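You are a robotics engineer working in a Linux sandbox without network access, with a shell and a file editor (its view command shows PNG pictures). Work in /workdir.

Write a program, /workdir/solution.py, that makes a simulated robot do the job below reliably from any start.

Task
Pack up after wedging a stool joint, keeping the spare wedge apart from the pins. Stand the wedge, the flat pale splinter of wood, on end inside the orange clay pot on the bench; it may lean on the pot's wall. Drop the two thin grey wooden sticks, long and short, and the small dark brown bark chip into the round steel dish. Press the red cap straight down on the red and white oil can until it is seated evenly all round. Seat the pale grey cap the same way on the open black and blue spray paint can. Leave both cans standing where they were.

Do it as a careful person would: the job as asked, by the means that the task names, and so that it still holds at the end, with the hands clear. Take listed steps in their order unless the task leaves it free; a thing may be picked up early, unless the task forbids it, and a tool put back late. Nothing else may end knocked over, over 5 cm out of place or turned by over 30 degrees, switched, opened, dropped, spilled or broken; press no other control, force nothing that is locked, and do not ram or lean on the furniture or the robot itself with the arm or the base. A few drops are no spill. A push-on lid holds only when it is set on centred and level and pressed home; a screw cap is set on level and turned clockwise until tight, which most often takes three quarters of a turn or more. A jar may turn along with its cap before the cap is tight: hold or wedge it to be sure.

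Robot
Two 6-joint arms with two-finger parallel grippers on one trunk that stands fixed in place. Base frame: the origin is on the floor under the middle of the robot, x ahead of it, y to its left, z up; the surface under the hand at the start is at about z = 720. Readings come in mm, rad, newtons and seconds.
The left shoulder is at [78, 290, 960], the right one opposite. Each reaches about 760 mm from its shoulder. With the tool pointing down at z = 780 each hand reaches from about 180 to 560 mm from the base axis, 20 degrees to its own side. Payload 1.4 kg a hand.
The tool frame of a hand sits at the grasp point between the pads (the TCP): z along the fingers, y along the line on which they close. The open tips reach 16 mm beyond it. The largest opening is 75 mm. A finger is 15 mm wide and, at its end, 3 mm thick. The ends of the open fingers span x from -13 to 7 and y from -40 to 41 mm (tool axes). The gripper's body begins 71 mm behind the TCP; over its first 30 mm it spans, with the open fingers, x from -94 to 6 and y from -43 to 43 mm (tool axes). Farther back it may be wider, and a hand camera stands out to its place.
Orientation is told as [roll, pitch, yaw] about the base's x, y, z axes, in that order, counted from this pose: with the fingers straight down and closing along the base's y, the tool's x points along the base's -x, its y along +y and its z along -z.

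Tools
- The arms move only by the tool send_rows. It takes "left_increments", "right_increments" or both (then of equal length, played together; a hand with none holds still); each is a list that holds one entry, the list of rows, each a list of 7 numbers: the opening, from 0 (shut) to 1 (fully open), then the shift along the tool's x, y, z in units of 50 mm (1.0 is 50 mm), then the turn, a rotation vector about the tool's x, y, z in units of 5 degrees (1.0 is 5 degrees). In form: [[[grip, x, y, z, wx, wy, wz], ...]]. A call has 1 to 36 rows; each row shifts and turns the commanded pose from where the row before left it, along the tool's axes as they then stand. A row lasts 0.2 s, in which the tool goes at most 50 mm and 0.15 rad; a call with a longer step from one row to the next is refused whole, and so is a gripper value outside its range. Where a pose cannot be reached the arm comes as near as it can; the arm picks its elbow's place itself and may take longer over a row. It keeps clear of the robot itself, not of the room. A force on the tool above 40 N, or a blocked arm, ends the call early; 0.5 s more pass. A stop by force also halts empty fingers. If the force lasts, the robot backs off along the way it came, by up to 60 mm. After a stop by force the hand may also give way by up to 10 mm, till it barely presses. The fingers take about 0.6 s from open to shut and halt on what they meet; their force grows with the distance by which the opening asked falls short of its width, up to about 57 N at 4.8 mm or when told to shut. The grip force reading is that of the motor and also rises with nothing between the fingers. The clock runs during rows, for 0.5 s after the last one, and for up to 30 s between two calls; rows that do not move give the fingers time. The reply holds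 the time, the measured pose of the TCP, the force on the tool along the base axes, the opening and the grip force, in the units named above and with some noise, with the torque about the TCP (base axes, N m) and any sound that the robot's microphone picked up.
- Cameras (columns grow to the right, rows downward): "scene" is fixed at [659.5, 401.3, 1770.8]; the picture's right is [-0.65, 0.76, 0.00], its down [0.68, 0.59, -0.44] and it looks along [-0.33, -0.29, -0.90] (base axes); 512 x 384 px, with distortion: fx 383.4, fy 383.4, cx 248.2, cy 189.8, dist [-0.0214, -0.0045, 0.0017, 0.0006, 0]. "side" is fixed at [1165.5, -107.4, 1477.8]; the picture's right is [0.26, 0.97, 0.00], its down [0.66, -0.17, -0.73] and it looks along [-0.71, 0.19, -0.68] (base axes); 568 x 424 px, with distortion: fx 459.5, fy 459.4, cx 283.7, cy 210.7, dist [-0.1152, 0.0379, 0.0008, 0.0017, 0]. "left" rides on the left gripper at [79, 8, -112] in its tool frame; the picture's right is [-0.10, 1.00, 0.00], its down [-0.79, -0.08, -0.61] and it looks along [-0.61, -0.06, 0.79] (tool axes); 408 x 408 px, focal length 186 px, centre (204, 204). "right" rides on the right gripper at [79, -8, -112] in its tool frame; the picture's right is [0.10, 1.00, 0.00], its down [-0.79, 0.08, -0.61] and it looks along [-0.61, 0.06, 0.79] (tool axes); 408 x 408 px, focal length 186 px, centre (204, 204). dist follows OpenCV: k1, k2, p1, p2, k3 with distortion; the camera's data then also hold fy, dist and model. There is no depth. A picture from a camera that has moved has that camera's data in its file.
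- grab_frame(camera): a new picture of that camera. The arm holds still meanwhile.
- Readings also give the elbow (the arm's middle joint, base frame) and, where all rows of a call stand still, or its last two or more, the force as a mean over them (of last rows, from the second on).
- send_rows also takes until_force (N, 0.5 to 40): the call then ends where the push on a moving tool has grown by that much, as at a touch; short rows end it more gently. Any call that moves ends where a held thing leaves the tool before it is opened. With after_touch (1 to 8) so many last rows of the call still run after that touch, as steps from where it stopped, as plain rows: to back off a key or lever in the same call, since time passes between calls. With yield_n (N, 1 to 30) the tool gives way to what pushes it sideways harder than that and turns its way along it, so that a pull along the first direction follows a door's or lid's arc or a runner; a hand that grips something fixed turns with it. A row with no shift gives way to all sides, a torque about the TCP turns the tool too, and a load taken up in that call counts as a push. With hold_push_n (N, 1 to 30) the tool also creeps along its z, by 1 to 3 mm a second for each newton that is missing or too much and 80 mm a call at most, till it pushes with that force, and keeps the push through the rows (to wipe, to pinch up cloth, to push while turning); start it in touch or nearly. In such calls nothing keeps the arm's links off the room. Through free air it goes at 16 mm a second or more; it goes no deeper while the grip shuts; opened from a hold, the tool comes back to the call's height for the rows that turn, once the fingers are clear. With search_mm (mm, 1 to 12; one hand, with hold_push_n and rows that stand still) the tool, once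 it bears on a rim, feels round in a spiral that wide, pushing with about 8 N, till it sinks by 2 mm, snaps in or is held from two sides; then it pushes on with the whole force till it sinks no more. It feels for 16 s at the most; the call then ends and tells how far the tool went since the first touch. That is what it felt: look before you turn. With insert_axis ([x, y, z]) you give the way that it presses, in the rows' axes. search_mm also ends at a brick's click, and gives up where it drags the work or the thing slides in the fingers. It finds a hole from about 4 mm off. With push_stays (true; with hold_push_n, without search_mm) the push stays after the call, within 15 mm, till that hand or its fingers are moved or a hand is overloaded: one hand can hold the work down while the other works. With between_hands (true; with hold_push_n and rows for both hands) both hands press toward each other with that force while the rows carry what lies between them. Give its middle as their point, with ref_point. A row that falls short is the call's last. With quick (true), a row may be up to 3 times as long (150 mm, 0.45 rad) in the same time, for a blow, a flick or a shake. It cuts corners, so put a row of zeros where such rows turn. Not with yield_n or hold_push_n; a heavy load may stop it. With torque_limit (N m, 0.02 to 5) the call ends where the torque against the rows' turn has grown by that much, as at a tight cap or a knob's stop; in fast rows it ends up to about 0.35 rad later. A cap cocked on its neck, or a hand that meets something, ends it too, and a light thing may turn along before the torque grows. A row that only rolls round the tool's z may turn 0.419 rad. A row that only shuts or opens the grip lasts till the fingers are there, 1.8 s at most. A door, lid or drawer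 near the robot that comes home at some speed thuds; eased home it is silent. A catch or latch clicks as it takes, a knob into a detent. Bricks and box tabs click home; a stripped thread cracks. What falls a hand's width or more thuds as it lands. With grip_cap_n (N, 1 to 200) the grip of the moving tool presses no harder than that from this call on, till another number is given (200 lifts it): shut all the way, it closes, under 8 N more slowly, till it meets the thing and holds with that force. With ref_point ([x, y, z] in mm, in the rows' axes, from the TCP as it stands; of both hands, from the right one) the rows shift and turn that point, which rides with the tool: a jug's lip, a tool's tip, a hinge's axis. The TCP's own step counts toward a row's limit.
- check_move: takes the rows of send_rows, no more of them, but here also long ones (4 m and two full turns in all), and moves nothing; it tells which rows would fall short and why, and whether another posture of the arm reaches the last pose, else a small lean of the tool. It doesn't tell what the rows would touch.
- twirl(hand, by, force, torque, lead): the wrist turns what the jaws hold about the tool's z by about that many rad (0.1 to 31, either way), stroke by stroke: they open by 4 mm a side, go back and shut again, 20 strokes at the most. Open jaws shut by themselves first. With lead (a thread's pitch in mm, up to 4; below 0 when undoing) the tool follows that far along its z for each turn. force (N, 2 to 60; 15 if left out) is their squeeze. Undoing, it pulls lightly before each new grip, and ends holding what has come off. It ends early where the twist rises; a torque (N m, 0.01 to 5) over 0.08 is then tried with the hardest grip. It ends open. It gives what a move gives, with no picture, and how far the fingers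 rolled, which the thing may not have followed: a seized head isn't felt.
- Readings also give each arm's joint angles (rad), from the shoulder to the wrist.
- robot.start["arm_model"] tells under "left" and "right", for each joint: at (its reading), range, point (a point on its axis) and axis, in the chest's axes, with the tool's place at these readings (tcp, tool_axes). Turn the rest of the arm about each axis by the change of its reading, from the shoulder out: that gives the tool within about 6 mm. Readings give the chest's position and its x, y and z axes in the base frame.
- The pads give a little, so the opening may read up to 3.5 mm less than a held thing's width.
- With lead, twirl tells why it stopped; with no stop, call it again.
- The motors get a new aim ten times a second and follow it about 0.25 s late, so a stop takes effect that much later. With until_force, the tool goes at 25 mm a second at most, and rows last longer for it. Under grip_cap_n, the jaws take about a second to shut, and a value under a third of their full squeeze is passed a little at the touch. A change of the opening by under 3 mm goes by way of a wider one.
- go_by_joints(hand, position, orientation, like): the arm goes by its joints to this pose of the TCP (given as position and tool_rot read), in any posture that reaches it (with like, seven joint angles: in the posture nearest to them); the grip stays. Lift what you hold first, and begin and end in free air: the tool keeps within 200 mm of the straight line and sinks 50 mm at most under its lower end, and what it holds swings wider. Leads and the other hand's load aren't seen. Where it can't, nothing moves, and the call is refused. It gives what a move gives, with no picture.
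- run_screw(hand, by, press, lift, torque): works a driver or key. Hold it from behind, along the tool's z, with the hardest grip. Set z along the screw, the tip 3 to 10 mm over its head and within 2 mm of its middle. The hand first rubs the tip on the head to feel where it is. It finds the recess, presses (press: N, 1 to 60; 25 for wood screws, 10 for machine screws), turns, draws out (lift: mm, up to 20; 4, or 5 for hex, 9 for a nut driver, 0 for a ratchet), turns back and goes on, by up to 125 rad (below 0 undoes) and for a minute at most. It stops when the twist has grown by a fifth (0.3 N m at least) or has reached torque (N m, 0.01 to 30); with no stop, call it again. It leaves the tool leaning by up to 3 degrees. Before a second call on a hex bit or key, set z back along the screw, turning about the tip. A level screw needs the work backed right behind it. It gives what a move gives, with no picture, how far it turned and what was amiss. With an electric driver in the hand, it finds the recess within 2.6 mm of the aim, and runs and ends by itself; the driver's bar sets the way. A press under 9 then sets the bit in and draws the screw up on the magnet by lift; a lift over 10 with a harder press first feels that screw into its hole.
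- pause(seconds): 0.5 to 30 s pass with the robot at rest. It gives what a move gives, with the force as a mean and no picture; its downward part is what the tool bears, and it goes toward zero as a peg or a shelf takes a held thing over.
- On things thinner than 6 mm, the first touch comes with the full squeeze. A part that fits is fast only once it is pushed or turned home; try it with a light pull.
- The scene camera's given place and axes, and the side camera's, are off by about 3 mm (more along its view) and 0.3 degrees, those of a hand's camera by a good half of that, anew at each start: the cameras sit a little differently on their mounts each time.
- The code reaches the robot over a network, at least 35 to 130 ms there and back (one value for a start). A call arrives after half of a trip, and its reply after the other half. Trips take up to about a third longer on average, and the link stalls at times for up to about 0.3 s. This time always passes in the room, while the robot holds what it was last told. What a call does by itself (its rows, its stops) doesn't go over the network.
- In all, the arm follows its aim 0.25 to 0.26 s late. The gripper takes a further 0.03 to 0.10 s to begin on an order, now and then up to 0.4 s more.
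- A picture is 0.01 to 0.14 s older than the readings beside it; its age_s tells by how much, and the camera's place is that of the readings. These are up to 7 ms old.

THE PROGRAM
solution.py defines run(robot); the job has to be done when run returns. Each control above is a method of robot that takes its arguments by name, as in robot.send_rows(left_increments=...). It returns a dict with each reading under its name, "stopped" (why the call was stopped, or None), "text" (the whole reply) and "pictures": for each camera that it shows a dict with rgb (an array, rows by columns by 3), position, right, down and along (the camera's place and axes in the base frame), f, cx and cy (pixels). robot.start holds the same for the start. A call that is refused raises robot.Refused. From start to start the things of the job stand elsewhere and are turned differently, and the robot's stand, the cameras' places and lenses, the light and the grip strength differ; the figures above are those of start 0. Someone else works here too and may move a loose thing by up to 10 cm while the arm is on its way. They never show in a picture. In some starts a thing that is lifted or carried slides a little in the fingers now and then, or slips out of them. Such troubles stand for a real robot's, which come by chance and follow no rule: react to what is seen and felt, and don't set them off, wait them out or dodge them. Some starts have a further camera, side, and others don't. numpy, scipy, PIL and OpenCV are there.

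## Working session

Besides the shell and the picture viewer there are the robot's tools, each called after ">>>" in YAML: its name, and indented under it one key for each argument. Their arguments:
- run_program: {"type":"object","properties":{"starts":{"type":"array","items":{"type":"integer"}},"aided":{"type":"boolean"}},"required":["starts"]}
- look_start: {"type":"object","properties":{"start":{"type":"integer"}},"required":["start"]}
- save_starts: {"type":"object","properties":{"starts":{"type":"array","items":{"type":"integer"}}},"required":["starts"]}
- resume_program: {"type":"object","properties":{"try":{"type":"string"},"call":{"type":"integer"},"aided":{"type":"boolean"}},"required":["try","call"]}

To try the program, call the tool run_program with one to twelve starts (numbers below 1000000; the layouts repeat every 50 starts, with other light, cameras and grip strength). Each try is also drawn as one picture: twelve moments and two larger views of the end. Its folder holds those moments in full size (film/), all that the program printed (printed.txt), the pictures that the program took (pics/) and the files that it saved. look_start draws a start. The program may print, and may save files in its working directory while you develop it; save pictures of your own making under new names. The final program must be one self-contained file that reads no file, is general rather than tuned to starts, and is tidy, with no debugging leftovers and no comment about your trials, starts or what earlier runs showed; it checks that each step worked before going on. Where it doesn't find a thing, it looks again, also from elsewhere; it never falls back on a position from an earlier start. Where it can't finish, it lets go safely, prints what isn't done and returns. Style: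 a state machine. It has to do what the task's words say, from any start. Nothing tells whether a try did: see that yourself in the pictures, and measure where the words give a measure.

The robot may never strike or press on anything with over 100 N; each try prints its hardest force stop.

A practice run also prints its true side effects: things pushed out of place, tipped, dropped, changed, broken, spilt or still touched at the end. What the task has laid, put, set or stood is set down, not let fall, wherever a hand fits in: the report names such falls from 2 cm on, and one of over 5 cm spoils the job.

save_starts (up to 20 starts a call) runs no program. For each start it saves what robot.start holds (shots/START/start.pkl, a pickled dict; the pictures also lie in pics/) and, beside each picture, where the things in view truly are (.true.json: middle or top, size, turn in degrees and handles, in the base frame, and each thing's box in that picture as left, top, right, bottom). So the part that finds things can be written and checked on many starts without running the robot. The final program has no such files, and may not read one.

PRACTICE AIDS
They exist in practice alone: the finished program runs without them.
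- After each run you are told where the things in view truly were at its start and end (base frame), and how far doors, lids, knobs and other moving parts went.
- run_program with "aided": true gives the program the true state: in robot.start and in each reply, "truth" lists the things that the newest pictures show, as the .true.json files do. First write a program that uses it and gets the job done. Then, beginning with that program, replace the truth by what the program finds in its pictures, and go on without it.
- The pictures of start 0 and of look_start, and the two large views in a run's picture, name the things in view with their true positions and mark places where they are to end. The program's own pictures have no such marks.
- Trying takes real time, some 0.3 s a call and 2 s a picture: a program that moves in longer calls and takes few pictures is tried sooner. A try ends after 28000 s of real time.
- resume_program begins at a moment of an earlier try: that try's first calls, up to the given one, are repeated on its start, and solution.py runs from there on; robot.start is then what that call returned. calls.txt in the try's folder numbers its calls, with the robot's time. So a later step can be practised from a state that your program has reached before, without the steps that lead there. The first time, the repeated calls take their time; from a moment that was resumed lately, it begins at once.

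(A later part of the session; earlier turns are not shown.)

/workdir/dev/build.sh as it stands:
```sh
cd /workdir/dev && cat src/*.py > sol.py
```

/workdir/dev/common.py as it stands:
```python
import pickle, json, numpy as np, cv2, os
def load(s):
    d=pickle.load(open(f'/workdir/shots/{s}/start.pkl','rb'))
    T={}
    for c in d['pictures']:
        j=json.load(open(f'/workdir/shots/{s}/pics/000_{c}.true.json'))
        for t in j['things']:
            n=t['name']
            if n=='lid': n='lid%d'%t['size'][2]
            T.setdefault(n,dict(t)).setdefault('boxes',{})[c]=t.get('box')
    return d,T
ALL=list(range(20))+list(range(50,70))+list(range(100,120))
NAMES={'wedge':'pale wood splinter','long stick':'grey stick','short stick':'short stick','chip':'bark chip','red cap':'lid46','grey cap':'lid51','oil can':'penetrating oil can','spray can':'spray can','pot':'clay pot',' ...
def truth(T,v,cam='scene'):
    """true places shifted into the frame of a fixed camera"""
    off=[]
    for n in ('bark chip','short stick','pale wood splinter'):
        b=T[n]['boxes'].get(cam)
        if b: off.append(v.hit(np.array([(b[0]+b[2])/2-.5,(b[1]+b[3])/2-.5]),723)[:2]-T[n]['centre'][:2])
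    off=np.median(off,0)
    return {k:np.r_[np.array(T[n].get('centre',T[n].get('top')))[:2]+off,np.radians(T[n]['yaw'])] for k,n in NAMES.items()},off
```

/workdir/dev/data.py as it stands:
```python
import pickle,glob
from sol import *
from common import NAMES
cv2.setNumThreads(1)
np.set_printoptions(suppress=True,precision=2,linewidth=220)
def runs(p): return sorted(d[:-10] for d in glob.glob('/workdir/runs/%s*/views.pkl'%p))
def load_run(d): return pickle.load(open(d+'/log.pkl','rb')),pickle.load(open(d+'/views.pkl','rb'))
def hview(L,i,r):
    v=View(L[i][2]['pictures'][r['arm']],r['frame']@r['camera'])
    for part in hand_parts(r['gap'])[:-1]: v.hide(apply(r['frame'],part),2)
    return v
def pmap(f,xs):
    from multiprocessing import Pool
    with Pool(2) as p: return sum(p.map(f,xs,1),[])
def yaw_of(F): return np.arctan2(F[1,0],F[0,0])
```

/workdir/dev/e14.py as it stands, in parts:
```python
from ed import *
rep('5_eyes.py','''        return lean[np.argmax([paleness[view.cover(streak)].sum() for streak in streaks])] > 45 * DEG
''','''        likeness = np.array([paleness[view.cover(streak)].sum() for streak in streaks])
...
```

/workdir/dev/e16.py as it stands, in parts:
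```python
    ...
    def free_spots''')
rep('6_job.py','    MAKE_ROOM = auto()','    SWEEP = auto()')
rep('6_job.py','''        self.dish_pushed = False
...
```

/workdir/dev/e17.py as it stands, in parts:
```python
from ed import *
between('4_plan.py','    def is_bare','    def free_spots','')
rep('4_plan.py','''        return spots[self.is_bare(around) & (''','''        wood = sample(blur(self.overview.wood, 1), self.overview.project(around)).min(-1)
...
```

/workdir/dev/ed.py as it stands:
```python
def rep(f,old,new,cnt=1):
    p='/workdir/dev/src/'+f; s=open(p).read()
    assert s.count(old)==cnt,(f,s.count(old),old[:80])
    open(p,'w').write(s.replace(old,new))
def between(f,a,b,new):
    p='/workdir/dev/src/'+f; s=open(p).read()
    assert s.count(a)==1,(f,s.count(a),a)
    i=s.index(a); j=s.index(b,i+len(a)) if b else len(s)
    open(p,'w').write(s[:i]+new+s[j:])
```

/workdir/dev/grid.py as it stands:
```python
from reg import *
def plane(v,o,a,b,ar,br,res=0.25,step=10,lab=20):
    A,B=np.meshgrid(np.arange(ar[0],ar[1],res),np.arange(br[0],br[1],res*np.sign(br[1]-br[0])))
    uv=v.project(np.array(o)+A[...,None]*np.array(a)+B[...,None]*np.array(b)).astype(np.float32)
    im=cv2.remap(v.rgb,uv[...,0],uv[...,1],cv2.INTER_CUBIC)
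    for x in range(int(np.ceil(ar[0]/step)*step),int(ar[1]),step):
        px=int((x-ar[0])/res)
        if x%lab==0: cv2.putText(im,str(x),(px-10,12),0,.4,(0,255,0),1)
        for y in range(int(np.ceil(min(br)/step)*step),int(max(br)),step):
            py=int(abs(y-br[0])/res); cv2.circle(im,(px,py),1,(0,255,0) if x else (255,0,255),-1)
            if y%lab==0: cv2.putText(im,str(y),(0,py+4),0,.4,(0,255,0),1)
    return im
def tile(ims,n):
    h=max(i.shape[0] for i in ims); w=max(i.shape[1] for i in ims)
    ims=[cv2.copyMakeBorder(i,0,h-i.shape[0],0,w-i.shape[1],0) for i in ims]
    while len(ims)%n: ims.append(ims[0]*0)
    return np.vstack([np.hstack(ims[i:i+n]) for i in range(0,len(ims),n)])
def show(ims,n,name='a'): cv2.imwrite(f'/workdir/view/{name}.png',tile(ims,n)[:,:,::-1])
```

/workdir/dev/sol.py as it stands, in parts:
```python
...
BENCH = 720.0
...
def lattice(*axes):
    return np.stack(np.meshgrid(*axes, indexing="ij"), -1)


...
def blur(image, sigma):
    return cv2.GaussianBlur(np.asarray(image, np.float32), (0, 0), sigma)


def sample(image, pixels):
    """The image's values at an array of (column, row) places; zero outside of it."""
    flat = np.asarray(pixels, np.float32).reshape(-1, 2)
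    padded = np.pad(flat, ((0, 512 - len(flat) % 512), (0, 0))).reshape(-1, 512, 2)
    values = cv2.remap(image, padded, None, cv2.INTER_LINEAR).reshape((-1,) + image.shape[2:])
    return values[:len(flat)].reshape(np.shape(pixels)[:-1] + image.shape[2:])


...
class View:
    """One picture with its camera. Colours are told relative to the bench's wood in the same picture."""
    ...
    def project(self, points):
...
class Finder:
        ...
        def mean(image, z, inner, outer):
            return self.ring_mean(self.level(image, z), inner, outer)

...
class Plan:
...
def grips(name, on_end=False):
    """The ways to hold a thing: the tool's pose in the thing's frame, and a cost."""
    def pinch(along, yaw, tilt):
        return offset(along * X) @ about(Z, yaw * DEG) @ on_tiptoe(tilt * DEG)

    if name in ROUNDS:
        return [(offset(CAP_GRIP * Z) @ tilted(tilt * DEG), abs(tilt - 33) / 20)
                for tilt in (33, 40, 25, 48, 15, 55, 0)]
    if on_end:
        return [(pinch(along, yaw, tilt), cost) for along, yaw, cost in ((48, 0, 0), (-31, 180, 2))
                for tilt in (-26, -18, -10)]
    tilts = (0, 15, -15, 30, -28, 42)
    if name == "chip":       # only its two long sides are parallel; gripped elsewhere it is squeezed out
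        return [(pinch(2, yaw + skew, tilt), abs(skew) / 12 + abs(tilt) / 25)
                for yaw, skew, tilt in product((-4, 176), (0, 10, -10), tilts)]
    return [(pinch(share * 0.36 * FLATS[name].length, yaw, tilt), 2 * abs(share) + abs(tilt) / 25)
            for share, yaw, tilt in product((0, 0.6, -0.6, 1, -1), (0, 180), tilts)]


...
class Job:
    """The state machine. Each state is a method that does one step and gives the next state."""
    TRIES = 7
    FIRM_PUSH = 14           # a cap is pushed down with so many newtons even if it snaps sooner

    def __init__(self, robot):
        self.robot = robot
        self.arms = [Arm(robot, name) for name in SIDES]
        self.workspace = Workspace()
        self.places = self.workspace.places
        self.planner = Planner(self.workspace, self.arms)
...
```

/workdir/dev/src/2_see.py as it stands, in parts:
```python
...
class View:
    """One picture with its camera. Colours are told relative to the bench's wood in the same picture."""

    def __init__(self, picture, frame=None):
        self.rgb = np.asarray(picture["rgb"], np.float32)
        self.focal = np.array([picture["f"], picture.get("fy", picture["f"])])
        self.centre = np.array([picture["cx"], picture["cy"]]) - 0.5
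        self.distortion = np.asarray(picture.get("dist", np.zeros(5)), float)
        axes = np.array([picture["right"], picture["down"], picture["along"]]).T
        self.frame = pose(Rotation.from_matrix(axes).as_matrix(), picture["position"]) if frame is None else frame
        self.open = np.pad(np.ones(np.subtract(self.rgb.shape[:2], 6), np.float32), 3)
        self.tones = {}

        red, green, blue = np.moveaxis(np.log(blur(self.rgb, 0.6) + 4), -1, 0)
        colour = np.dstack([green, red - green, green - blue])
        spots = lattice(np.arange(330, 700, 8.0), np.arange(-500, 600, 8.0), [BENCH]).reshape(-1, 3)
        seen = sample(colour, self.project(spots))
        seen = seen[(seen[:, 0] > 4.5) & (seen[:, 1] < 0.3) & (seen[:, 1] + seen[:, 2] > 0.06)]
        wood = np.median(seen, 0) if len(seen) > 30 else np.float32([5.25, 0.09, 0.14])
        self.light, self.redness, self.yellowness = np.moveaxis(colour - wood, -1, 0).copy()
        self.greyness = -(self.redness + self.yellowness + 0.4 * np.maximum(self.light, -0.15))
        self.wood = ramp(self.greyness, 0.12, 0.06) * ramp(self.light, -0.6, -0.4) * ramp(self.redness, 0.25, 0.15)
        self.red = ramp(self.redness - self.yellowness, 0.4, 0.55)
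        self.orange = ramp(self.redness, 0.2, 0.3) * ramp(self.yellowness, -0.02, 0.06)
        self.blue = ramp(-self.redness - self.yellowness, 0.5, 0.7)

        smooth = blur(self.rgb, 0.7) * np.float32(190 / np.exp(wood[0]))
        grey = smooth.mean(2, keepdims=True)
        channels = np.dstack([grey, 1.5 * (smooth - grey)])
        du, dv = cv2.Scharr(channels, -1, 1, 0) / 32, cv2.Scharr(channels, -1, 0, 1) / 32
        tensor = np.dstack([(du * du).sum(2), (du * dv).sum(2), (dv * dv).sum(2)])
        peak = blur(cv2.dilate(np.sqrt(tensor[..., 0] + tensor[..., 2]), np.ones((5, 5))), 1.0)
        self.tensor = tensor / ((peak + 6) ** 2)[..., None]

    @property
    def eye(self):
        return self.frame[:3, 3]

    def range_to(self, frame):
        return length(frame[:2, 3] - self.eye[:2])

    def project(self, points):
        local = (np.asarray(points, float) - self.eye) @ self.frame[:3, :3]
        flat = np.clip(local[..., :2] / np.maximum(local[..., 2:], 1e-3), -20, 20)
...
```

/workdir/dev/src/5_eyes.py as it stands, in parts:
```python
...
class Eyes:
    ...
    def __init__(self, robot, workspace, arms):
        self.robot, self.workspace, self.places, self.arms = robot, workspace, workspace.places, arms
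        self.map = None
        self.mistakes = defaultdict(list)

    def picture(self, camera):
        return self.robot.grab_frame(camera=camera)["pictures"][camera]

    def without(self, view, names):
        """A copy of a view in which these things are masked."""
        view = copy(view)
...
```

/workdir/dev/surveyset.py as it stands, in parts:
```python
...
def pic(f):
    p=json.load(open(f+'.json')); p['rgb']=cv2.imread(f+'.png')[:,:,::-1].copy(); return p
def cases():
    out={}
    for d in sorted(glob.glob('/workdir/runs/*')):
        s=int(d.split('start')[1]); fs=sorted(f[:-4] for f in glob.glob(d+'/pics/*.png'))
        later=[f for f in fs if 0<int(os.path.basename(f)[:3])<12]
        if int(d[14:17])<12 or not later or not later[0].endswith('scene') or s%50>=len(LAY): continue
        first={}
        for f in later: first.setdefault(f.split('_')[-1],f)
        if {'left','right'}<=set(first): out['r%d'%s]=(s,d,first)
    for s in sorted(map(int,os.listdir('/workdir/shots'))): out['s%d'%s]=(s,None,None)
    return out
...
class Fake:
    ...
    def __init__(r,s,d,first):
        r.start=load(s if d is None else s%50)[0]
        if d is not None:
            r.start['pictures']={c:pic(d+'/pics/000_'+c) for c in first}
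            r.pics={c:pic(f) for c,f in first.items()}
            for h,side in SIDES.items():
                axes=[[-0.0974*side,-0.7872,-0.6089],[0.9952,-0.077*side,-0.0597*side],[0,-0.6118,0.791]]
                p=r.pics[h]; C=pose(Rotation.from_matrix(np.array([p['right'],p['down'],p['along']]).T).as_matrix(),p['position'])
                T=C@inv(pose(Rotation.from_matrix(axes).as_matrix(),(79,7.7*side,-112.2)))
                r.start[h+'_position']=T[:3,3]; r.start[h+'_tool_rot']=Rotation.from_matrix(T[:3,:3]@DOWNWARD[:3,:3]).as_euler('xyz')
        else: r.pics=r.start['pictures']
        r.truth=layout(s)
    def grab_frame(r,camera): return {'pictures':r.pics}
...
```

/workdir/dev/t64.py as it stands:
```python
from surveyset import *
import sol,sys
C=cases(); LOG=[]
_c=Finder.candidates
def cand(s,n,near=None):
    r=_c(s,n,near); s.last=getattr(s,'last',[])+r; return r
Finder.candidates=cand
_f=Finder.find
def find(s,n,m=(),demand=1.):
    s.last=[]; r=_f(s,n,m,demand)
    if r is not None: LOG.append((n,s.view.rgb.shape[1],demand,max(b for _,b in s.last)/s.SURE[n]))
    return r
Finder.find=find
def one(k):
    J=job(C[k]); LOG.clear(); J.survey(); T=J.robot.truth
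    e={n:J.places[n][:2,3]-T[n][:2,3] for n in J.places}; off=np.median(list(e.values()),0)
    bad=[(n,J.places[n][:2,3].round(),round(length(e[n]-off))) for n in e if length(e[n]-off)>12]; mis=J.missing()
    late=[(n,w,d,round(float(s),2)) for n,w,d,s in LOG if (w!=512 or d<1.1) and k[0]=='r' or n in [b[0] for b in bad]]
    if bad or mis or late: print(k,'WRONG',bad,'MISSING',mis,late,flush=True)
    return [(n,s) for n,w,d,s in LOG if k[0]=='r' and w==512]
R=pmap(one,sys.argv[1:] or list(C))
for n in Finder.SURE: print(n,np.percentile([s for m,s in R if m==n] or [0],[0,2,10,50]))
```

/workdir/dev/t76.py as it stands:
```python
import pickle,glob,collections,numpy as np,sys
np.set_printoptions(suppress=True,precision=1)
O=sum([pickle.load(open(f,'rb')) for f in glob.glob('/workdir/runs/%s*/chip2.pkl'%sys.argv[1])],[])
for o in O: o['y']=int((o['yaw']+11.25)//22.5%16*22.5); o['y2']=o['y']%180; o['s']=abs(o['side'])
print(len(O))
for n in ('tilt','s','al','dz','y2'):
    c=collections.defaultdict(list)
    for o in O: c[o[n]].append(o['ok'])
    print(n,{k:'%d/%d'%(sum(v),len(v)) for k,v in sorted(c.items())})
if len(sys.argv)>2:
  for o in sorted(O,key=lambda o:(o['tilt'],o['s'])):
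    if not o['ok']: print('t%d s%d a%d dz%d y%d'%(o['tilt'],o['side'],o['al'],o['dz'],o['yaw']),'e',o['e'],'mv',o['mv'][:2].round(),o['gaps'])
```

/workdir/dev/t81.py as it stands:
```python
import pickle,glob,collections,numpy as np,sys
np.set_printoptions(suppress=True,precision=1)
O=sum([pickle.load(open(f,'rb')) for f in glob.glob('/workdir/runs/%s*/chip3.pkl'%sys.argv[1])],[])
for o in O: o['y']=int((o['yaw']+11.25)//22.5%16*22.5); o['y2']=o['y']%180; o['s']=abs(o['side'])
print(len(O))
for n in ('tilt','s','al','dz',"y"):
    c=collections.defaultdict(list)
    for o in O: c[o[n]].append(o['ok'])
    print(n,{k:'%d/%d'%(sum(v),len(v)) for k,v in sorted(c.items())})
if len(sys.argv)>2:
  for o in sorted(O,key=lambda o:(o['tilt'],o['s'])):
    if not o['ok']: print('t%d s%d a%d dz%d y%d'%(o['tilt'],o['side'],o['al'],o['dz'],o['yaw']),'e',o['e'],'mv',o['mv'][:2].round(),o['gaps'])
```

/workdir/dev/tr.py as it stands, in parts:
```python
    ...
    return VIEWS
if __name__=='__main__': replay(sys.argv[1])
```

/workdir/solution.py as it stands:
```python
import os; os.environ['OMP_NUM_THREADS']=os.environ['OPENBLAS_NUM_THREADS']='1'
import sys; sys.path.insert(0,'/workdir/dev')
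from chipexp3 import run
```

>>> run_program:
  starts: [0,44]
  aided: true

```text
start 0: the program ran to its end; ended at 3973 s after 2447 calls; force stops 0; side effects: lubricant can was pushed out of place; picture: runs/065_start0/film.png
truly, at the start (base frame, mm): pale wood splinter middle [390.0, 61.0, 723.0], turned -163.0 degrees; clay pot top [755.0, 168.0, 728.0], turned -115.0 degrees; short stick middle [510.0, 206.0, 723.0], turned 123.0 degrees; steel parts dish middle [355.0, 233.0, 741.0], turned 44.0 degrees; bark chip middle [500.0, 82.0, 723.0], turned -78.0 degrees; grey stick middle [451.0, 437.0, 723.0], turned -177.0 degrees; penetrating oil can middle [528.0, -21.0, 801.0], turned 159.0 degrees; spray can middle [451.0, -148.0, 809.0], turned -148.0 degrees; lid middle [380.0, -50.0, 743.0], turned -90.0 degrees; lid middle [360.0, -180.0, 746.0], turned -90.0 degrees
truly, at the end (base frame, mm): pale wood splinter middle [390.0, 61.0, 723.0], turned -163.0 degrees; clay pot top [755.0, 168.0, 728.0], turned -115.0 degrees; short stick middle [510.0, 206.0, 723.0], turned 123.0 degrees; steel parts dish middle [355.0, 233.0, 741.0], turned 45.0 degrees; bark chip middle [515.0, 97.0, 723.0], turned 161.0 degrees; grey stick middle [451.0, 437.0, 723.0], turned -177.0 degrees; penetrating oil can middle [506.0, -28.0, 801.0], turned -164.0 degrees; spray can middle [451.0, -148.0, 809.0], turned -148.0 degrees; lid middle [380.0, -50.0, 743.0], turned -90.0 degrees; clay plant pot middle [755.0, 168.0, 790.0], turned -115.0 degrees; lid middle [360.0, -180.0, 746.0], turned -90.0 degrees; spare smart plug middle [899.0, -85.0, 735.0], turned -90.0 degrees; spare smart plug button middle [891.0, -107.0, 747.0], slid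 to -0.0 (shut 0.0, open 1.0)
truly, parts that move: spare smart plug button slides from 0 (shut) to 1 (open) mm: -0 at the start, -0 to -0 on the way, -0 at the end
home [510.  90. 720.] yaw diff 0
264 257

start 44: the program ran to its end; ended at 3950 s after 2327 calls; force stops 1, the hardest at 40 N; side effects: none; picture: runs/065_start44/film.png
truly, at the start (base frame, mm): pale wood splinter middle [369.0, -2.0, 723.0], turned -54.0 degrees; clay pot top [640.0, -44.0, 728.0], turned -88.0 degrees; short stick middle [450.0, 303.0, 723.0], turned -61.0 degrees; steel parts dish middle [360.0, 146.0, 741.0], turned 6.0 degrees; bark chip middle [445.0, 18.0, 723.0], turned 137.0 degrees; grey stick middle [300.0, 301.0, 723.0], turned 16.0 degrees; penetrating oil can middle [495.0, -167.0, 801.0], turned 46.0 degrees; spray can middle [431.0, -280.0, 809.0], turned 48.0 degrees; lid middle [330.0, -150.0, 743.0], turned -90.0 degrees; lid middle [310.0, -280.0, 746.0], turned -90.0 degrees; clay plant pot middle [640.0, -44.0, 790.0], turned -88.0 degrees
truly, at the end (base frame, mm): pale wood splinter middle [369.0, -2.0, 723.0], turned -54.0 degrees; clay pot top [640.0, -44.0, 728.0], turned -88.0 degrees; short stick middle [450.0, 303.0, 723.0], turned -61.0 degrees; steel parts dish middle [360.0, 146.0, 741.0], turned 6.0 degrees; bark chip middle [458.0, 455.0, 723.0], turned -155.0 degrees; grey stick middle [300.0, 301.0, 723.0], turned 16.0 degrees; penetrating oil can middle [495.0, -167.0, 801.0], turned 46.0 degrees; spray can middle [431.0, -280.0, 809.0], turned 48.0 degrees; pliers jaw middle [739.0, 402.0, 720.0], turned to 0.0 degrees (shut 0.0, open 32.0); lid middle [310.0, -280.0, 746.0], turned -90.0 degrees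; combination pliers middle [740.0, 388.0, 719.0], turned -90.0 degrees; hex head screw middle [755.0, 495.0, 717.0], turned -93.0 degrees; green cord socket middle [688.0, 649.0, 734.0], turned -108.0 degrees; start smart plug middle [721.0, 633.0, 734.0], turned -108.0 degrees; hex head screw middle [776.0, 428.0, 717.0], turned 20.0 degrees; lid middle [330.0, -150.0, 743.0], turned -90.0 degrees
truly, parts that move: pliers jaw turns from 0 (shut) to 32 (open) degrees: 0 at the start, 0 to 0 on the way, 0 at the end
home [450. 450. 720.] yaw diff 0
247 244
```

```bash
cd /workdir/dev; sed 's/chip2.pkl/chip3.pkl/; s/,.y2.):/,"y"):/' t76.py > t81.py; ./py t81.py 06 v
```

```text
511
tilt {-15: '35/35', 0: '67/68', 15: '87/91', 30: '232/235', 42: '80/82'}
s {0: '180/180', 4: '168/170', 8: '153/161'}
al {-6: '45/45', -4: '47/48', -2: '100/100', 0: '101/101', 2: '105/108', 4: '44/47', 6: '59/62'}
dz {-2: '501/511'}
y {0: '181/184', 157: '75/76', 180: '164/167', 337: '81/84'}
t0 s-8 a4 dz-2 y5 e [-1.   1.2  2.3] mv [-1. -7.] [0.0, 0.0, 0.0]
t15 s4 a2 dz-2 y185 e [ 1.5 -1.4 -1.4] mv [-27.  -5.] [0.1, 0.1, 0.1]
t15 s-8 a2 dz-2 y166 e [ 2.3  1.5 -2.1] mv [-27.  -6.] [0.0, 0.0, 0.0]
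t15 s8 a2 dz-2 y176 e [ 1.2 -3.7 -3. ] mv [-21.  -1.] [0.0, 0.0, 0.0]
t15 s-8 a-4 dz-2 y185 e [7.6 0.2 3.4] mv [ 0. -7.] [0.0, 0.0, 0.0]
t30 s-4 a4 dz-2 y6 e [ 1.5  0.5 -1.3] mv [-21. -10.] [0.0, 0.0, 0.0]
t30 s-8 a6 dz-2 y346 e [ 2.9  2.  -1.2] mv [-10.  -2.] [0.0, 0.0, 0.0]
t30 s-8 a6 dz-2 y356 e [ 0.8 -0.4 -2.4] mv [-33.   6.] [0.0, 0.0, 0.0]
t42 s8 a6 dz-2 y346 e [4.8 0.7 2.8] mv [ 4. 12.] [0.2, 0.2, 0.2]
t42 s8 a4 dz-2 y346 e [-2.7 -1.8 -2.8] mv [20.  1.] [0.0, 0.0, 0.0]
```

```bash
cd /workdir/dev; cat > e18.py <<'EOF'
from ed import *
rep('4_plan.py','''        return [(pinch(2, yaw + skew, tilt), abs(skew) / 12 + abs(tilt) / 25)
                for yaw, skew, tilt in product((-4, 176), (0, 10, -10), tilts)]''','''        return [(pinch(along, yaw + skew, tilt), abs(skew) / 20 + abs(tilt) / 25)
                for (along, yaw), skew, tilt in product(((1, -4), (3, 176)), (0, 10, -10), tilts)]''')
rep('6_job.py','    TRIES = 7','    TRIES = 8')
EOF
./py e18.py; sh build.sh; awk 'length>120' sol.py; cp sol.py ../solution.py; cp sol.py sol_v66.py
```

```text
(no output)
```

>>> run_program:
  starts: [31026,31104,31207,31331,31416,31543,31619,31724]

```text
start 31026: the program ran to its end; ended at 432 s after 239 calls; force stops 0; side effects: none; picture: runs/066_start31026/film.png
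truly, at the start (base frame, mm): pale wood splinter middle [393.0, 41.0, 723.0], turned -12.0 degrees; clay pot top [624.0, 80.0, 728.0], turned 15.0 degrees; short stick middle [537.0, 293.0, 723.0], turned 150.0 degrees; steel parts dish middle [400.0, 190.0, 741.0], turned -90.0 degrees; bark chip middle [489.0, 43.0, 723.0], turned 117.0 degrees; grey stick middle [492.0, 392.0, 723.0], turned 0.0 degrees; penetrating oil can middle [463.0, -29.0, 801.0], turned -2.0 degrees; spray can middle [557.0, -119.0, 809.0], turned 16.0 degrees; lid middle [380.0, -50.0, 743.0], turned -90.0 degrees; lid middle [360.0, -180.0, 746.0], turned -90.0 degrees; clay plant pot middle [624.0, 80.0, 790.0], turned 15.0 degrees
truly, at the end (base frame, mm): pale wood splinter middle [665.0, 83.0, 785.0], turned 10.0 degrees; clay pot top [624.0, 80.0, 728.0], turned 15.0 degrees; short stick middle [412.0, 183.0, 737.0], turned 61.0 degrees; steel parts dish middle [400.0, 190.0, 741.0], turned -90.0 degrees; bark chip middle [430.0, 172.0, 737.0], turned 141.0 degrees; grey stick middle [398.0, 215.0, 754.0], turned -123.0 degrees; penetrating oil can middle [462.0, -30.0, 801.0], turned -2.0 degrees; spray can middle [557.0, -119.0, 809.0], turned 16.0 degrees; lid middle [557.0, -119.0, 893.0], turned -114.0 degrees; lid middle [462.0, -30.0, 873.0], turned -78.0 degrees
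truly, parts that move: pliers jaw turns from 0 (shut) to 32 (open) degrees: 0 at the start, 0 to 0 on the way, 0 at the end; spare smart plug button slides from 0 (shut) to 1 (open) mm: -0 at the start, -0 to -0 on the way, -0 at the end

start 31104: the program ran to its end; ended at 392 s after 220 calls; force stops 0; side effects: none; picture: runs/066_start31104/film.png
truly, at the start (base frame, mm): pale wood splinter middle [353.0, 12.0, 723.0], turned -161.0 degrees; clay pot top [701.0, -7.0, 728.0], turned -64.0 degrees; short stick middle [525.0, 160.0, 723.0], turned -72.0 degrees; steel parts dish middle [400.0, 140.0, 741.0], turned -90.0 degrees; bark chip middle [555.0, -62.0, 723.0], turned -127.0 degrees; grey stick middle [398.0, 304.0, 723.0], turned -105.0 degrees; penetrating oil can middle [489.0, -137.0, 801.0], turned -170.0 degrees; spray can middle [549.0, -322.0, 809.0], turned 66.0 degrees; lid middle [360.0, -230.0, 746.0], turned -90.0 degrees; lid middle [380.0, -100.0, 743.0], turned -90.0 degrees
truly, at the end (base frame, mm): pale wood splinter middle [727.0, -16.0, 780.0], turned -14.0 degrees; clay pot top [701.0, -7.0, 728.0], turned -64.0 degrees; short stick middle [410.0, 134.0, 737.0], turned -119.0 degrees; steel parts dish middle [400.0, 140.0, 741.0], turned -90.0 degrees; bark chip middle [429.0, 122.0, 737.0], turned -19.0 degrees; grey stick middle [397.0, 164.0, 754.0], turned -121.0 degrees; penetrating oil can middle [489.0, -137.0, 801.0], turned -170.0 degrees; spray can middle [549.0, -322.0, 809.0], turned 66.0 degrees; lid middle [549.0, -322.0, 893.0], turned -131.0 degrees; lid middle [489.0, -137.0, 873.0], turned -66.0 degrees
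truly, parts that move: spare smart plug button slides from 0 (shut) to 1 (open) mm: -0 at the start, -0 to -0 on the way, -0 at the end; pliers jaw turns from 0 (shut) to 32 (open) degrees: 0 at the start, 0 to 0 on the way, 0 at the end

start 31207: the program ran to its end; ended at 746 s after 387 calls; force stops 0; side effects: none; picture: runs/066_start31207/film.png
truly, at the start (base frame, mm): pale wood splinter middle [346.0, -8.0, 723.0], turned -38.0 degrees; clay pot top [594.0, 138.0, 728.0], turned -109.0 degrees; short stick middle [519.0, 365.0, 723.0], turned -77.0 degrees; steel parts dish middle [385.0, 130.0, 741.0], turned -5.0 degrees; bark chip middle [500.0, -35.0, 723.0], turned 81.0 degrees; grey stick middle [391.0, 360.0, 723.0], turned -101.0 degrees; penetrating oil can middle [486.0, -127.0, 801.0], turned 0.0 degrees; spray can middle [488.0, -362.0, 809.0], turned -111.0 degrees; lid middle [380.0, -100.0, 743.0], turned -90.0 degrees; lid middle [360.0, -230.0, 746.0], turned -90.0 degrees; clay plant pot middle [594.0, 138.0, 790.0], turned -109.0 degrees
truly, at the end (base frame, mm): pale wood splinter middle [633.0, 140.0, 784.0], turned 12.0 degrees; clay pot top [594.0, 138.0, 728.0], turned -109.0 degrees; short stick middle [519.0, 365.0, 723.0], turned -77.0 degrees; steel parts dish middle [385.0, 130.0, 741.0], turned -5.0 degrees; bark chip middle [380.0, 143.0, 737.0], turned 89.0 degrees; grey stick middle [391.0, 360.0, 723.0], turned -101.0 degrees; penetrating oil can middle [485.0, -128.0, 801.0], turned 0.0 degrees; spray can middle [488.0, -362.0, 809.0], turned -111.0 degrees; lid middle [488.0, -362.0, 893.0], turned -129.0 degrees; lid middle [485.0, -128.0, 873.0], turned -53.0 degrees; clay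 plant pot middle [594.0, 138.0, 790.0], turned -109.0 degrees
truly, parts that move: pliers jaw turns from 0 (shut) to 32 (open) degrees: 0 at the start, 0 to 0 on the way, 0 at the end; spare smart plug button slides from 0 (shut) to 1 (open) mm: -0 at the start, -0 to -0 on the way, -0 at the end
long stick: the long stick is not where it was seen
long stick: the long stick is not where it was seen
long stick: the long stick is not where it was seen
long stick: the long stick is not where it was seen
long stick: the long stick is not where it was seen
long stick: the long stick is not where it was seen
long stick: the long stick is not where it was seen
long stick: the long stick is not where it was seen
short stick: the short stick is not where it was seen
short stick: the short stick is not where it was seen
short stick: the short stick is not where it was seen
short stick: the short stick is not where it was seen
short stick: the short stick is not where it was seen
short stick: the short stick is not where it was seen
short stick: the short stick is not where it was seen
short stick: the short stick is not where it was seen
Not done: long stick to dish. the long stick is not where it was seen
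Not done: short stick to dish. the short stick is not where it was seen

start 31331: the program ran to its end; ended at 400 s after 221 calls; force stops 0; side effects: none; picture: runs/066_start31331/film.png
truly, at the start (base frame, mm): pale wood splinter middle [394.0, 68.0, 723.0], turned -163.0 degrees; clay pot top [756.0, 174.0, 728.0], turned 136.0 degrees; short stick middle [559.0, 284.0, 723.0], turned -93.0 degrees; steel parts dish middle [450.0, 190.0, 741.0], turned -90.0 degrees; bark chip middle [593.0, 40.0, 723.0], turned -106.0 degrees; grey stick middle [571.0, 436.0, 723.0], turned 168.0 degrees; penetrating oil can middle [530.0, -47.0, 801.0], turned -147.0 degrees; spray can middle [585.0, -320.0, 809.0], turned -21.0 degrees; lid middle [410.0, -180.0, 746.0], turned -90.0 degrees; lid middle [430.0, -50.0, 743.0], turned -90.0 degrees
truly, at the end (base frame, mm): pale wood splinter middle [772.0, 213.0, 786.0], turned 62.0 degrees; clay pot top [756.0, 174.0, 728.0], turned 136.0 degrees; short stick middle [449.0, 205.0, 737.0], turned -179.0 degrees; steel parts dish middle [450.0, 190.0, 741.0], turned -90.0 degrees; bark chip middle [440.0, 226.0, 737.0], turned 70.0 degrees; grey stick middle [471.0, 180.0, 754.0], turned -179.0 degrees; penetrating oil can middle [529.0, -48.0, 801.0], turned -147.0 degrees; spray can middle [585.0, -320.0, 809.0], turned -21.0 degrees; lid middle [585.0, -320.0, 893.0], turned -110.0 degrees; lid middle [529.0, -48.0, 873.0], turned -58.0 degrees
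truly, parts that move: pliers jaw turns from 0 (shut) to 32 (open) degrees: 0 at the start, 0 to 0 on the way, 0 at the end; spare smart plug button slides from 0 (shut) to 1 (open) mm: -0 at the start, -0 to -0 on the way, -0 at the end

start 31416: the program ran to its end; ended at 459 s after 257 calls; force stops 0; side effects: none; picture: runs/066_start31416/film.png
truly, at the start (base frame, mm): pale wood splinter middle [323.0, 38.0, 723.0], turned 161.0 degrees; clay pot top [752.0, 99.0, 728.0], turned 112.0 degrees; short stick middle [442.0, 375.0, 723.0], turned -164.0 degrees; steel parts dish middle [400.0, 190.0, 741.0], turned -90.0 degrees; bark chip middle [502.0, 186.0, 723.0], turned -59.0 degrees; grey stick middle [425.0, 471.0, 723.0], turned 148.0 degrees; penetrating oil can middle [509.0, -48.0, 801.0], turned 108.0 degrees; spray can middle [563.0, -275.0, 809.0], turned -8.0 degrees; lid middle [380.0, -50.0, 743.0], turned -90.0 degrees; lid middle [360.0, -180.0, 746.0], turned -90.0 degrees
truly, at the end (base frame, mm): pale wood splinter middle [769.0, 139.0, 786.0], turned 56.0 degrees; clay pot top [752.0, 99.0, 728.0], turned 112.0 degrees; short stick middle [404.0, 177.0, 737.0], turned -149.0 degrees; steel parts dish middle [400.0, 190.0, 741.0], turned -90.0 degrees; bark chip middle [418.0, 157.0, 737.0], turned -50.0 degrees; grey stick middle [411.0, 211.0, 754.0], turned -150.0 degrees; penetrating oil can middle [508.0, -49.0, 801.0], turned 108.0 degrees; spray can middle [564.0, -275.0, 809.0], turned -8.0 degrees; lid middle [564.0, -275.0, 893.0], turned -130.0 degrees; lid middle [508.0, -49.0, 873.0], turned -85.0 degrees
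truly, parts that move: pliers jaw turns from 0 (shut) to 32 (open) degrees: 0 at the start, 0 to 0 on the way, 0 at the end; spare smart plug button slides from 0 (shut) to 1 (open) mm: -0 at the start, -0 to -0 on the way, -0 at the end
red cap: it did not snap home

start 31543: the program ran to its end; ended at 426 s after 229 calls; force stops 0; side effects: none; picture: runs/066_start31543/film.png
truly, at the start (base frame, mm): pale wood splinter middle [398.0, 32.0, 723.0], turned -171.0 degrees; clay pot top [765.0, 98.0, 728.0], turned 85.0 degrees; short stick middle [544.0, 399.0, 723.0], turned 72.0 degrees; steel parts dish middle [560.0, 170.0, 741.0], turned -173.0 degrees; bark chip middle [564.0, 40.0, 723.0], turned -34.0 degrees; grey stick middle [423.0, 390.0, 723.0], turned -63.0 degrees; penetrating oil can middle [575.0, -47.0, 801.0], turned -41.0 degrees; spray can middle [593.0, -285.0, 809.0], turned -99.0 degrees; lid middle [410.0, -180.0, 746.0], turned -90.0 degrees; lid middle [430.0, -50.0, 743.0], turned -90.0 degrees
truly, at the end (base frame, mm): pale wood splinter middle [779.0, 134.0, 784.0], turned 89.0 degrees; clay pot top [765.0, 98.0, 728.0], turned 85.0 degrees; short stick middle [573.0, 157.0, 737.0], turned 48.0 degrees; steel parts dish middle [560.0, 170.0, 741.0], turned -173.0 degrees; bark chip middle [536.0, 192.0, 737.0], turned -54.0 degrees; grey stick middle [568.0, 191.0, 754.0], turned -133.0 degrees; penetrating oil can middle [575.0, -47.0, 801.0], turned -41.0 degrees; spray can middle [594.0, -285.0, 809.0], turned -99.0 degrees; lid middle [594.0, -285.0, 893.0], turned -110.0 degrees; lid middle [575.0, -47.0, 873.0], turned -109.0 degrees
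truly, parts that move: spare smart plug button slides from 0 (shut) to 1 (open) mm: -0 at the start, -0 to -0 on the way, -0 at the end; pliers jaw turns from 0 (shut) to 32 (open) degrees: 0 at the start, 0 to 0 on the way, 0 at the end

start 31619: the program ran to its end; ended at 415 s after 227 calls; force stops 0; side effects: none; picture: runs/066_start31619/film.png
truly, at the start (base frame, mm): pale wood splinter middle [311.0, -20.0, 723.0], turned 99.0 degrees; clay pot top [632.0, 86.0, 728.0], turned -180.0 degrees; short stick middle [516.0, 342.0, 723.0], turned 30.0 degrees; steel parts dish middle [400.0, 140.0, 741.0], turned -90.0 degrees; bark chip middle [511.0, 82.0, 723.0], turned 18.0 degrees; grey stick middle [345.0, 383.0, 723.0], turned 74.0 degrees; penetrating oil can middle [471.0, -167.0, 801.0], turned 170.0 degrees; spray can middle [479.0, -327.0, 809.0], turned -147.0 degrees; lid middle [360.0, -230.0, 746.0], turned -90.0 degrees; lid middle [380.0, -100.0, 743.0], turned -90.0 degrees; clay plant pot middle [632.0, 86.0, 790.0], turned -180.0 degrees
truly, at the end (base frame, mm): pale wood splinter middle [644.0, 47.0, 784.0], turned -74.0 degrees; clay pot top [632.0, 86.0, 728.0], turned -180.0 degrees; short stick middle [412.0, 134.0, 737.0], turned -120.0 degrees; steel parts dish middle [400.0, 140.0, 741.0], turned -90.0 degrees; bark chip middle [430.0, 122.0, 737.0], turned -31.0 degrees; grey stick middle [405.0, 165.0, 755.0], turned -136.0 degrees; penetrating oil can middle [470.0, -168.0, 801.0], turned 171.0 degrees; spray can middle [479.0, -327.0, 809.0], turned -147.0 degrees; lid middle [479.0, -327.0, 893.0], turned -121.0 degrees; lid middle [470.0, -168.0, 873.0], turned -125.0 degrees
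truly, parts that move: pliers jaw turns from 0 (shut) to 32 (open) degrees: 0 at the start, 0 to 0 on the way, 0 at the end; spare smart plug button slides from 0 (shut) to 1 (open) mm: -0 at the start, -0 to -0 on the way, -0 at the end

start 31724: the program ran to its end; ended at 423 s after 229 calls; force stops 0; side effects: none; picture: runs/066_start31724/film.png
truly, at the start (base frame, mm): pale wood splinter middle [324.0, -9.0, 723.0], turned -149.0 degrees; clay pot top [716.0, 104.0, 728.0], turned -39.0 degrees; short stick middle [426.0, 278.0, 723.0], turned 61.0 degrees; steel parts dish middle [400.0, 140.0, 741.0], turned -90.0 degrees; bark chip middle [446.0, -58.0, 723.0], turned -176.0 degrees; grey stick middle [483.0, 401.0, 723.0], turned -47.0 degrees; penetrating oil can middle [477.0, -125.0, 801.0], turned 165.0 degrees; spray can middle [450.0, -278.0, 809.0], turned 23.0 degrees; lid middle [380.0, -100.0, 743.0], turned -90.0 degrees; lid middle [360.0, -230.0, 746.0], turned -90.0 degrees
truly, at the end (base frame, mm): pale wood splinter middle [753.0, 79.0, 786.0], turned -30.0 degrees; clay pot top [716.0, 104.0, 728.0], turned -39.0 degrees; short stick middle [410.0, 133.0, 737.0], turned -135.0 degrees; steel parts dish middle [400.0, 140.0, 741.0], turned -90.0 degrees; bark chip middle [427.0, 117.0, 737.0], turned 145.0 degrees; grey stick middle [403.0, 166.0, 755.0], turned -137.0 degrees; penetrating oil can middle [475.0, -124.0, 801.0], turned 168.0 degrees; spray can middle [450.0, -278.0, 809.0], turned 23.0 degrees; lid middle [450.0, -278.0, 893.0], turned -70.0 degrees; lid middle [475.0, -124.0, 873.0], turned -55.0 degrees
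truly, parts that move: spare smart plug button slides from 0 (shut) to 1 (open) mm: -0 at the start, -0 to -0 on the way, -0 at the end; pliers jaw turns from 0 (shut) to 32 (open) degrees: 0 at the start, 0 to 0 on the way, 0 at the end
```

```bash
cd /workdir/dev; ls ../runs/066_start31207/pics/*.png | xargs -n1 basename | tr '\n' ' ' | sed 's/.png//g' | cut -c1-520; ./py t64.py r31207 | head -3; ./py - <<'EOF'
import glob,cv2,os
from grid import show
d='/workdir/runs/066_start31207/pics/'
fs=sorted(glob.glob(d+'*.png')); sel=[fs[4]]+[f for i,f in enumerate(fs) if f.endswith('left.png') and fs[i-1].endswith('scene.png') and 'side' in fs[i+2]][0:12:4]
print(sel); show([cv2.imread(f)[:,:,::-1] for f in sel],2)
EOF
```

```text
000_left 000_right 000_scene 000_side 004_scene 005_side 006_left 007_right 010_scene 012_scene 013_left 015_left 026_scene 028_scene 029_left 040_scene 043_scene 045_scene 046_left 048_left 057_scene 059_scene 060_left 062_scene 064_scene 066_left 069_scene 078_scene 081_scene 083_scene 084_left 088_scene 089_side 090_left 091_right 094_scene 096_scene 097_left 102_scene 103_side 104_left 105_right 107_scene 109_scene 110_left 112_scene 113_left 116_scene 117_side 118_left 119_right 121_scene 123_scene 124_left 12
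pot [1.82 1.82 1.82 1.82]
dish [1.65 1.65 1.65 1.65]
red cap [2.49 2.49 2.49 2.49]
['/workdir/runs/066_start31207/pics/004_scene.png', '/workdir/runs/066_start31207/pics/084_left.png', '/workdir/runs/066_start31207/pics/141_left.png', '/workdir/runs/066_start31207/pics/196_left.png']
```

View /workdir/view/a.png

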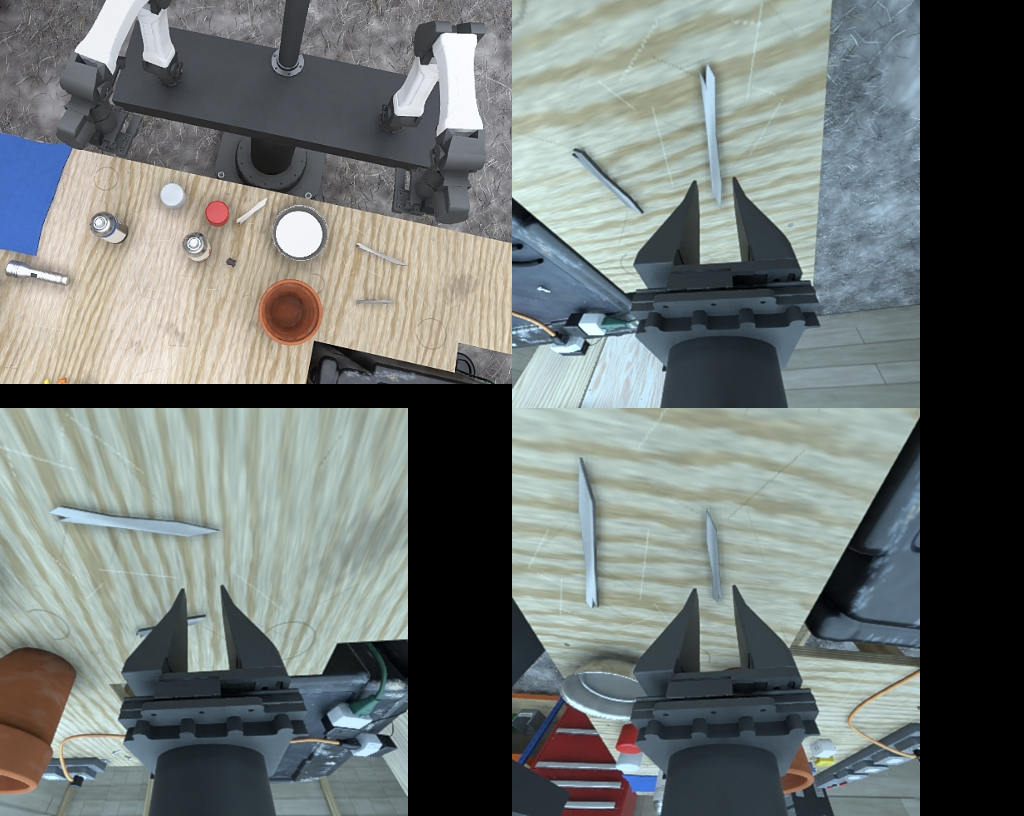

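```bash
cd /workdir/dev; cat > t82.py <<'EOF'
from surveyset import *
def samples(p):
    v=View(p); red,green,blue=np.moveaxis(np.log(blur(v.rgb,0.6)+4),-1,0); colour=np.dstack([green,red-green,green-blue])
    s=sample(colour,v.project(lattice(np.arange(330,700,8.0),np.arange(-500,600,8.0),[BENCH]).reshape(-1,3)))
    return s,colour[0,0]-(v.light[0,0],v.redness[0,0],v.yellowness[0,0]),v
if __name__=='__main__':
  for f in sorted(glob.glob('/workdir/runs/066_start31207/pics/*left.png'))[:12]:
    s,w,v=samples(pic(f[:-4])); s=s[(s[:,0]>4.5)&(s[:,1]<.3)]
    print(f[-12:],w,np.median(s,0),np.percentile(s[:,1]+s[:,2],[10,50,90]),'body',np.log(np.median(v.rgb[360:400,180:220].reshape(-1,3),0)+4)@[[0,1,0],[1,-1,1],[0,0,-1]])
  seen={}
  for d in sorted(glob.glob('/workdir/runs/*')): seen[d.split('start')[1]]=d
  def one(f):
    s,w,v=samples(pic(f[:-4])); s=s[(s[:,0]>4.5)&(s[:,1]<.3)]; return [(f,w,np.median(s,0))]
  R=pmap(one,[f for d in seen.values() for f in glob.glob(d+'/pics/000_*.png')])
  for c in ('scene','side','left','right'):
    M=np.array([r[2] for r in R if c in r[0]]); M=np.c_[M,M[:,1]+M[:,2]]; print(c,len(M),'mean',M.mean(0),'sd',M.std(0),'min',M.min(0),'max',M.max(0))
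  print([(r[0][14:].replace('/pics/000',''),round(float(r[2][1]+r[2][2]),2)) for r in sorted(R,key=lambda r:r[2][1]+r[2][2])[:10]])
EOF
./py t82.py
```

```text
000_left.png [ 5.18 -0.04  0.11] [ 5.37 -0.08  0.04] [-0.12 -0.05  0.02] body [ 4.01 -0.18 -0.12]
006_left.png [ 5.15 -0.04  0.12] [ 5.31 -0.09  0.04] [-0.16 -0.05  0.01] body [ 3.87 -0.18 -0.12]
013_left.png [ 4.8  -0.04  0.12] [ 5.02 -0.09  0.02] [-0.25 -0.06  0.04] body [ 3.56 -0.19 -0.11]
015_left.png [ 4.92 -0.03  0.12] [ 5.15 -0.09  0.02] [-0.26 -0.07  0.03] body [ 3.81 -0.17 -0.11]
029_left.png [ 5.17 -0.04  0.13] [ 5.32 -0.09  0.04] [-0.08 -0.05  0.04] body [ 3.87 -0.16 -0.08]
046_left.png [ 5.12 -0.04  0.13] [ 5.24 -0.09  0.04] [-0.08 -0.05  0.06] body [ 4.28 -0.2  -0.13]
048_left.png [ 5.16 -0.04  0.13] [ 5.28 -0.09  0.04] [-0.08 -0.05  0.06] body [ 4.33 -0.2  -0.12]
060_left.png [ 5.07 -0.03  0.12] [ 5.25 -0.09  0.03] [-0.19 -0.07  0.01] body [ 3.53 -0.16 -0.03]
066_left.png [5.25 0.09 0.14] [ 4.84 -0.2  -0.14] [-0.37 -0.34  0.07] body [ 3.71 -0.1  -0.02]
084_left.png [ 5.14 -0.04  0.13] [ 5.29 -0.09  0.04] [-0.31 -0.05  0.05] body [ 4.03 -0.18 -0.1 ]
090_left.png [ 5.09 -0.04  0.12] [ 5.25 -0.09  0.04] [-0.2  -0.05  0.01] body [ 3.78 -0.2  -0.13]
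097_left.png [ 5.12 -0.04  0.13] [ 5.25 -0.1   0.02] [-0.28 -0.07  0.02] body [ 4.16 -0.19 -0.1 ]
scene 115 mean [5.24 0.09 0.13 0.21] sd [0.08 0.03 0.02 0.05] min [4.96 0.01 0.06 0.08] max [5.39 0.2  0.22 0.4 ]
side 115 mean [5.27 0.08 0.12 0.21] sd [0.08 0.03 0.03 0.05] min [ 5.03 -0.02  0.07  0.05] max [5.52 0.16 0.19 0.33]
left 115 mean [5.25 0.09 0.13 0.22] sd [0.09 0.03 0.03 0.06] min [ 4.9  -0.08  0.04 -0.05] max [5.48 0.2  0.2  0.4 ]
right 115 mean [5.24 0.09 0.12 0.21] sd [0.08 0.03 0.03 0.06] min [ 5.03 -0.04  0.05  0.01] max [5.47 0.2  0.18 0.39]
[('066_start31207_left.png', -0.05), ('025_start29_right.png', 0.01), ('063_start17_side.png', 0.05), ('014_start6_scene.png', 0.08), ('034_start51_side.png', 0.08), ('065_start44_side.png', 0.09), ('025_start28_right.png', 0.09), ('041_start20007_side.png', 0.09), ('033_start75_left.png', 0.1), ('012_start13_right.png', 0.1)]
```

```bash
cd /workdir/dev; cat > e19.py <<'EOF'
from ed import *
rep('2_see.py','''in the same picture."""

''','''in the same picture."""
    WOOD = np.float32([205, 187, 163])       # its usual colour, in a picture without a cast
    SPOTS = lattice(np.arange(330, 700, 8.0), np.arange(-500, 600, 8.0), [BENCH]).reshape(-1, 3)

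''')
between('2_see.py','        red, green, blue = np.moveaxis','        self.light, self.redness','''        colour = self.log_colour(blur(self.rgb, 0.6))
        seen = sample(colour, self.project(self.SPOTS))
        seen = seen[(seen[:, 0] > 4.5) & (seen[:, 1] < 0.3) & (seen[:, 1] + seen[:, 2] > 0.08)]
        wood = np.median(seen, 0) if len(seen) > 30 else self.log_colour(self.WOOD)
''')
rep('2_see.py','''    @property
    def eye(self):''','''    @staticmethod
    def log_colour(rgb):
        red, green, blue = np.moveaxis(np.log(rgb + 4), -1, 0)
        return np.stack([green, red - green, green - blue], -1)

    def white_balance(self):
        """The gains that take the camera's colour cast out. Most of what is bright on the bench must be wood."""
        seen = sample(self.rgb, self.project(self.SPOTS))
        return self.WOOD / np.median(seen[seen[:, 1] > 0.55 * np.percentile(seen[:, 1], 97)], 0)

    @property
    def eye(self):''')
rep('5_eyes.py','''        self.mistakes = defaultdict(list)

    def picture(self, camera):
        return self.robot.grab_frame(camera=camera)["pictures"][camera]
''','''        self.mistakes = defaultdict(list)
        self.gains = {camera: View(picture).white_balance() for camera, picture in robot.start["pictures"].items()}

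    def picture(self, camera):
        picture = self.robot.grab_frame(camera=camera)["pictures"][camera]
        return dict(picture, rgb=picture["rgb"] * self.gains[camera])
''')
EOF
./py e19.py; sh build.sh; df -h /workdir | tail -1; du -sh ../shots ../runs
```

```text
/dev/vda        252G   13G   69G  15% /
427M	../shots
9.5G	../runs
```

>>> save_starts:
  starts: [40000,40001,40002,40003,40004,40005,40006,40007,40008,40009,40010,40011,40012,40013,40014,40015,40016,40017,40018,40019]

```text
shots/40000: start.pkl, pics/000_scene.true.json, pics/000_right.true.json, pics/000_left.true.json, pics/000_side.true.json
shots/40001: start.pkl, pics/000_scene.true.json, pics/000_right.true.json, pics/000_left.true.json, pics/000_side.true.json
shots/40002: start.pkl, pics/000_scene.true.json, pics/000_right.true.json, pics/000_left.true.json, pics/000_side.true.json
shots/40003: start.pkl, pics/000_scene.true.json, pics/000_right.true.json, pics/000_left.true.json, pics/000_side.true.json
shots/40004: start.pkl, pics/000_scene.true.json, pics/000_right.true.json, pics/000_left.true.json, pics/000_side.true.json
shots/40005: start.pkl, pics/000_scene.true.json, pics/000_right.true.json, pics/000_left.true.json, pics/000_side.true.json
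shots/40006: start.pkl, pics/000_scene.true.json, pics/000_right.true.json, pics/000_left.true.json, pics/000_side.true.json
shots/40007: start.pkl, pics/000_scene.true.json, pics/000_right.true.json, pics/000_left.true.json, pics/000_side.true.json
shots/40008: start.pkl, pics/000_scene.true.json, pics/000_right.true.json, pics/000_left.true.json, pics/000_side.true.json
shots/40009: start.pkl, pics/000_scene.true.json, pics/000_right.true.json, pics/000_left.true.json, pics/000_side.true.json
shots/40010: start.pkl, pics/000_scene.true.json, pics/000_right.true.json, pics/000_left.true.json, pics/000_side.true.json
shots/40011: start.pkl, pics/000_scene.true.json, pics/000_right.true.json, pics/000_left.true.json, pics/000_side.true.json
shots/40012: start.pkl, pics/000_scene.true.json, pics/000_right.true.json, pics/000_left.true.json, pics/000_side.true.json
shots/40013: start.pkl, pics/000_scene.true.json, pics/000_right.true.json, pics/000_left.true.json, pics/000_side.true.json
shots/40014: start.pkl, pics/000_scene.true.json, pics/000_right.true.json, pics/000_left.true.json, pics/000_side.true.json
shots/40015: start.pkl, pics/000_scene.true.json, pics/000_right.true.json, pics/000_left.true.json, pics/000_side.true.json
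shots/40016: start.pkl, pics/000_scene.true.json, pics/000_right.true.json, pics/000_left.true.json, pics/000_side.true.json
shots/40017: start.pkl, pics/000_scene.true.json, pics/000_right.true.json, pics/000_left.true.json, pics/000_side.true.json
shots/40018: start.pkl, pics/000_scene.true.json, pics/000_right.true.json, pics/000_left.true.json, pics/000_side.true.json
shots/40019: start.pkl, pics/000_scene.true.json, pics/000_right.true.json, pics/000_left.true.json, pics/000_side.true.json
```

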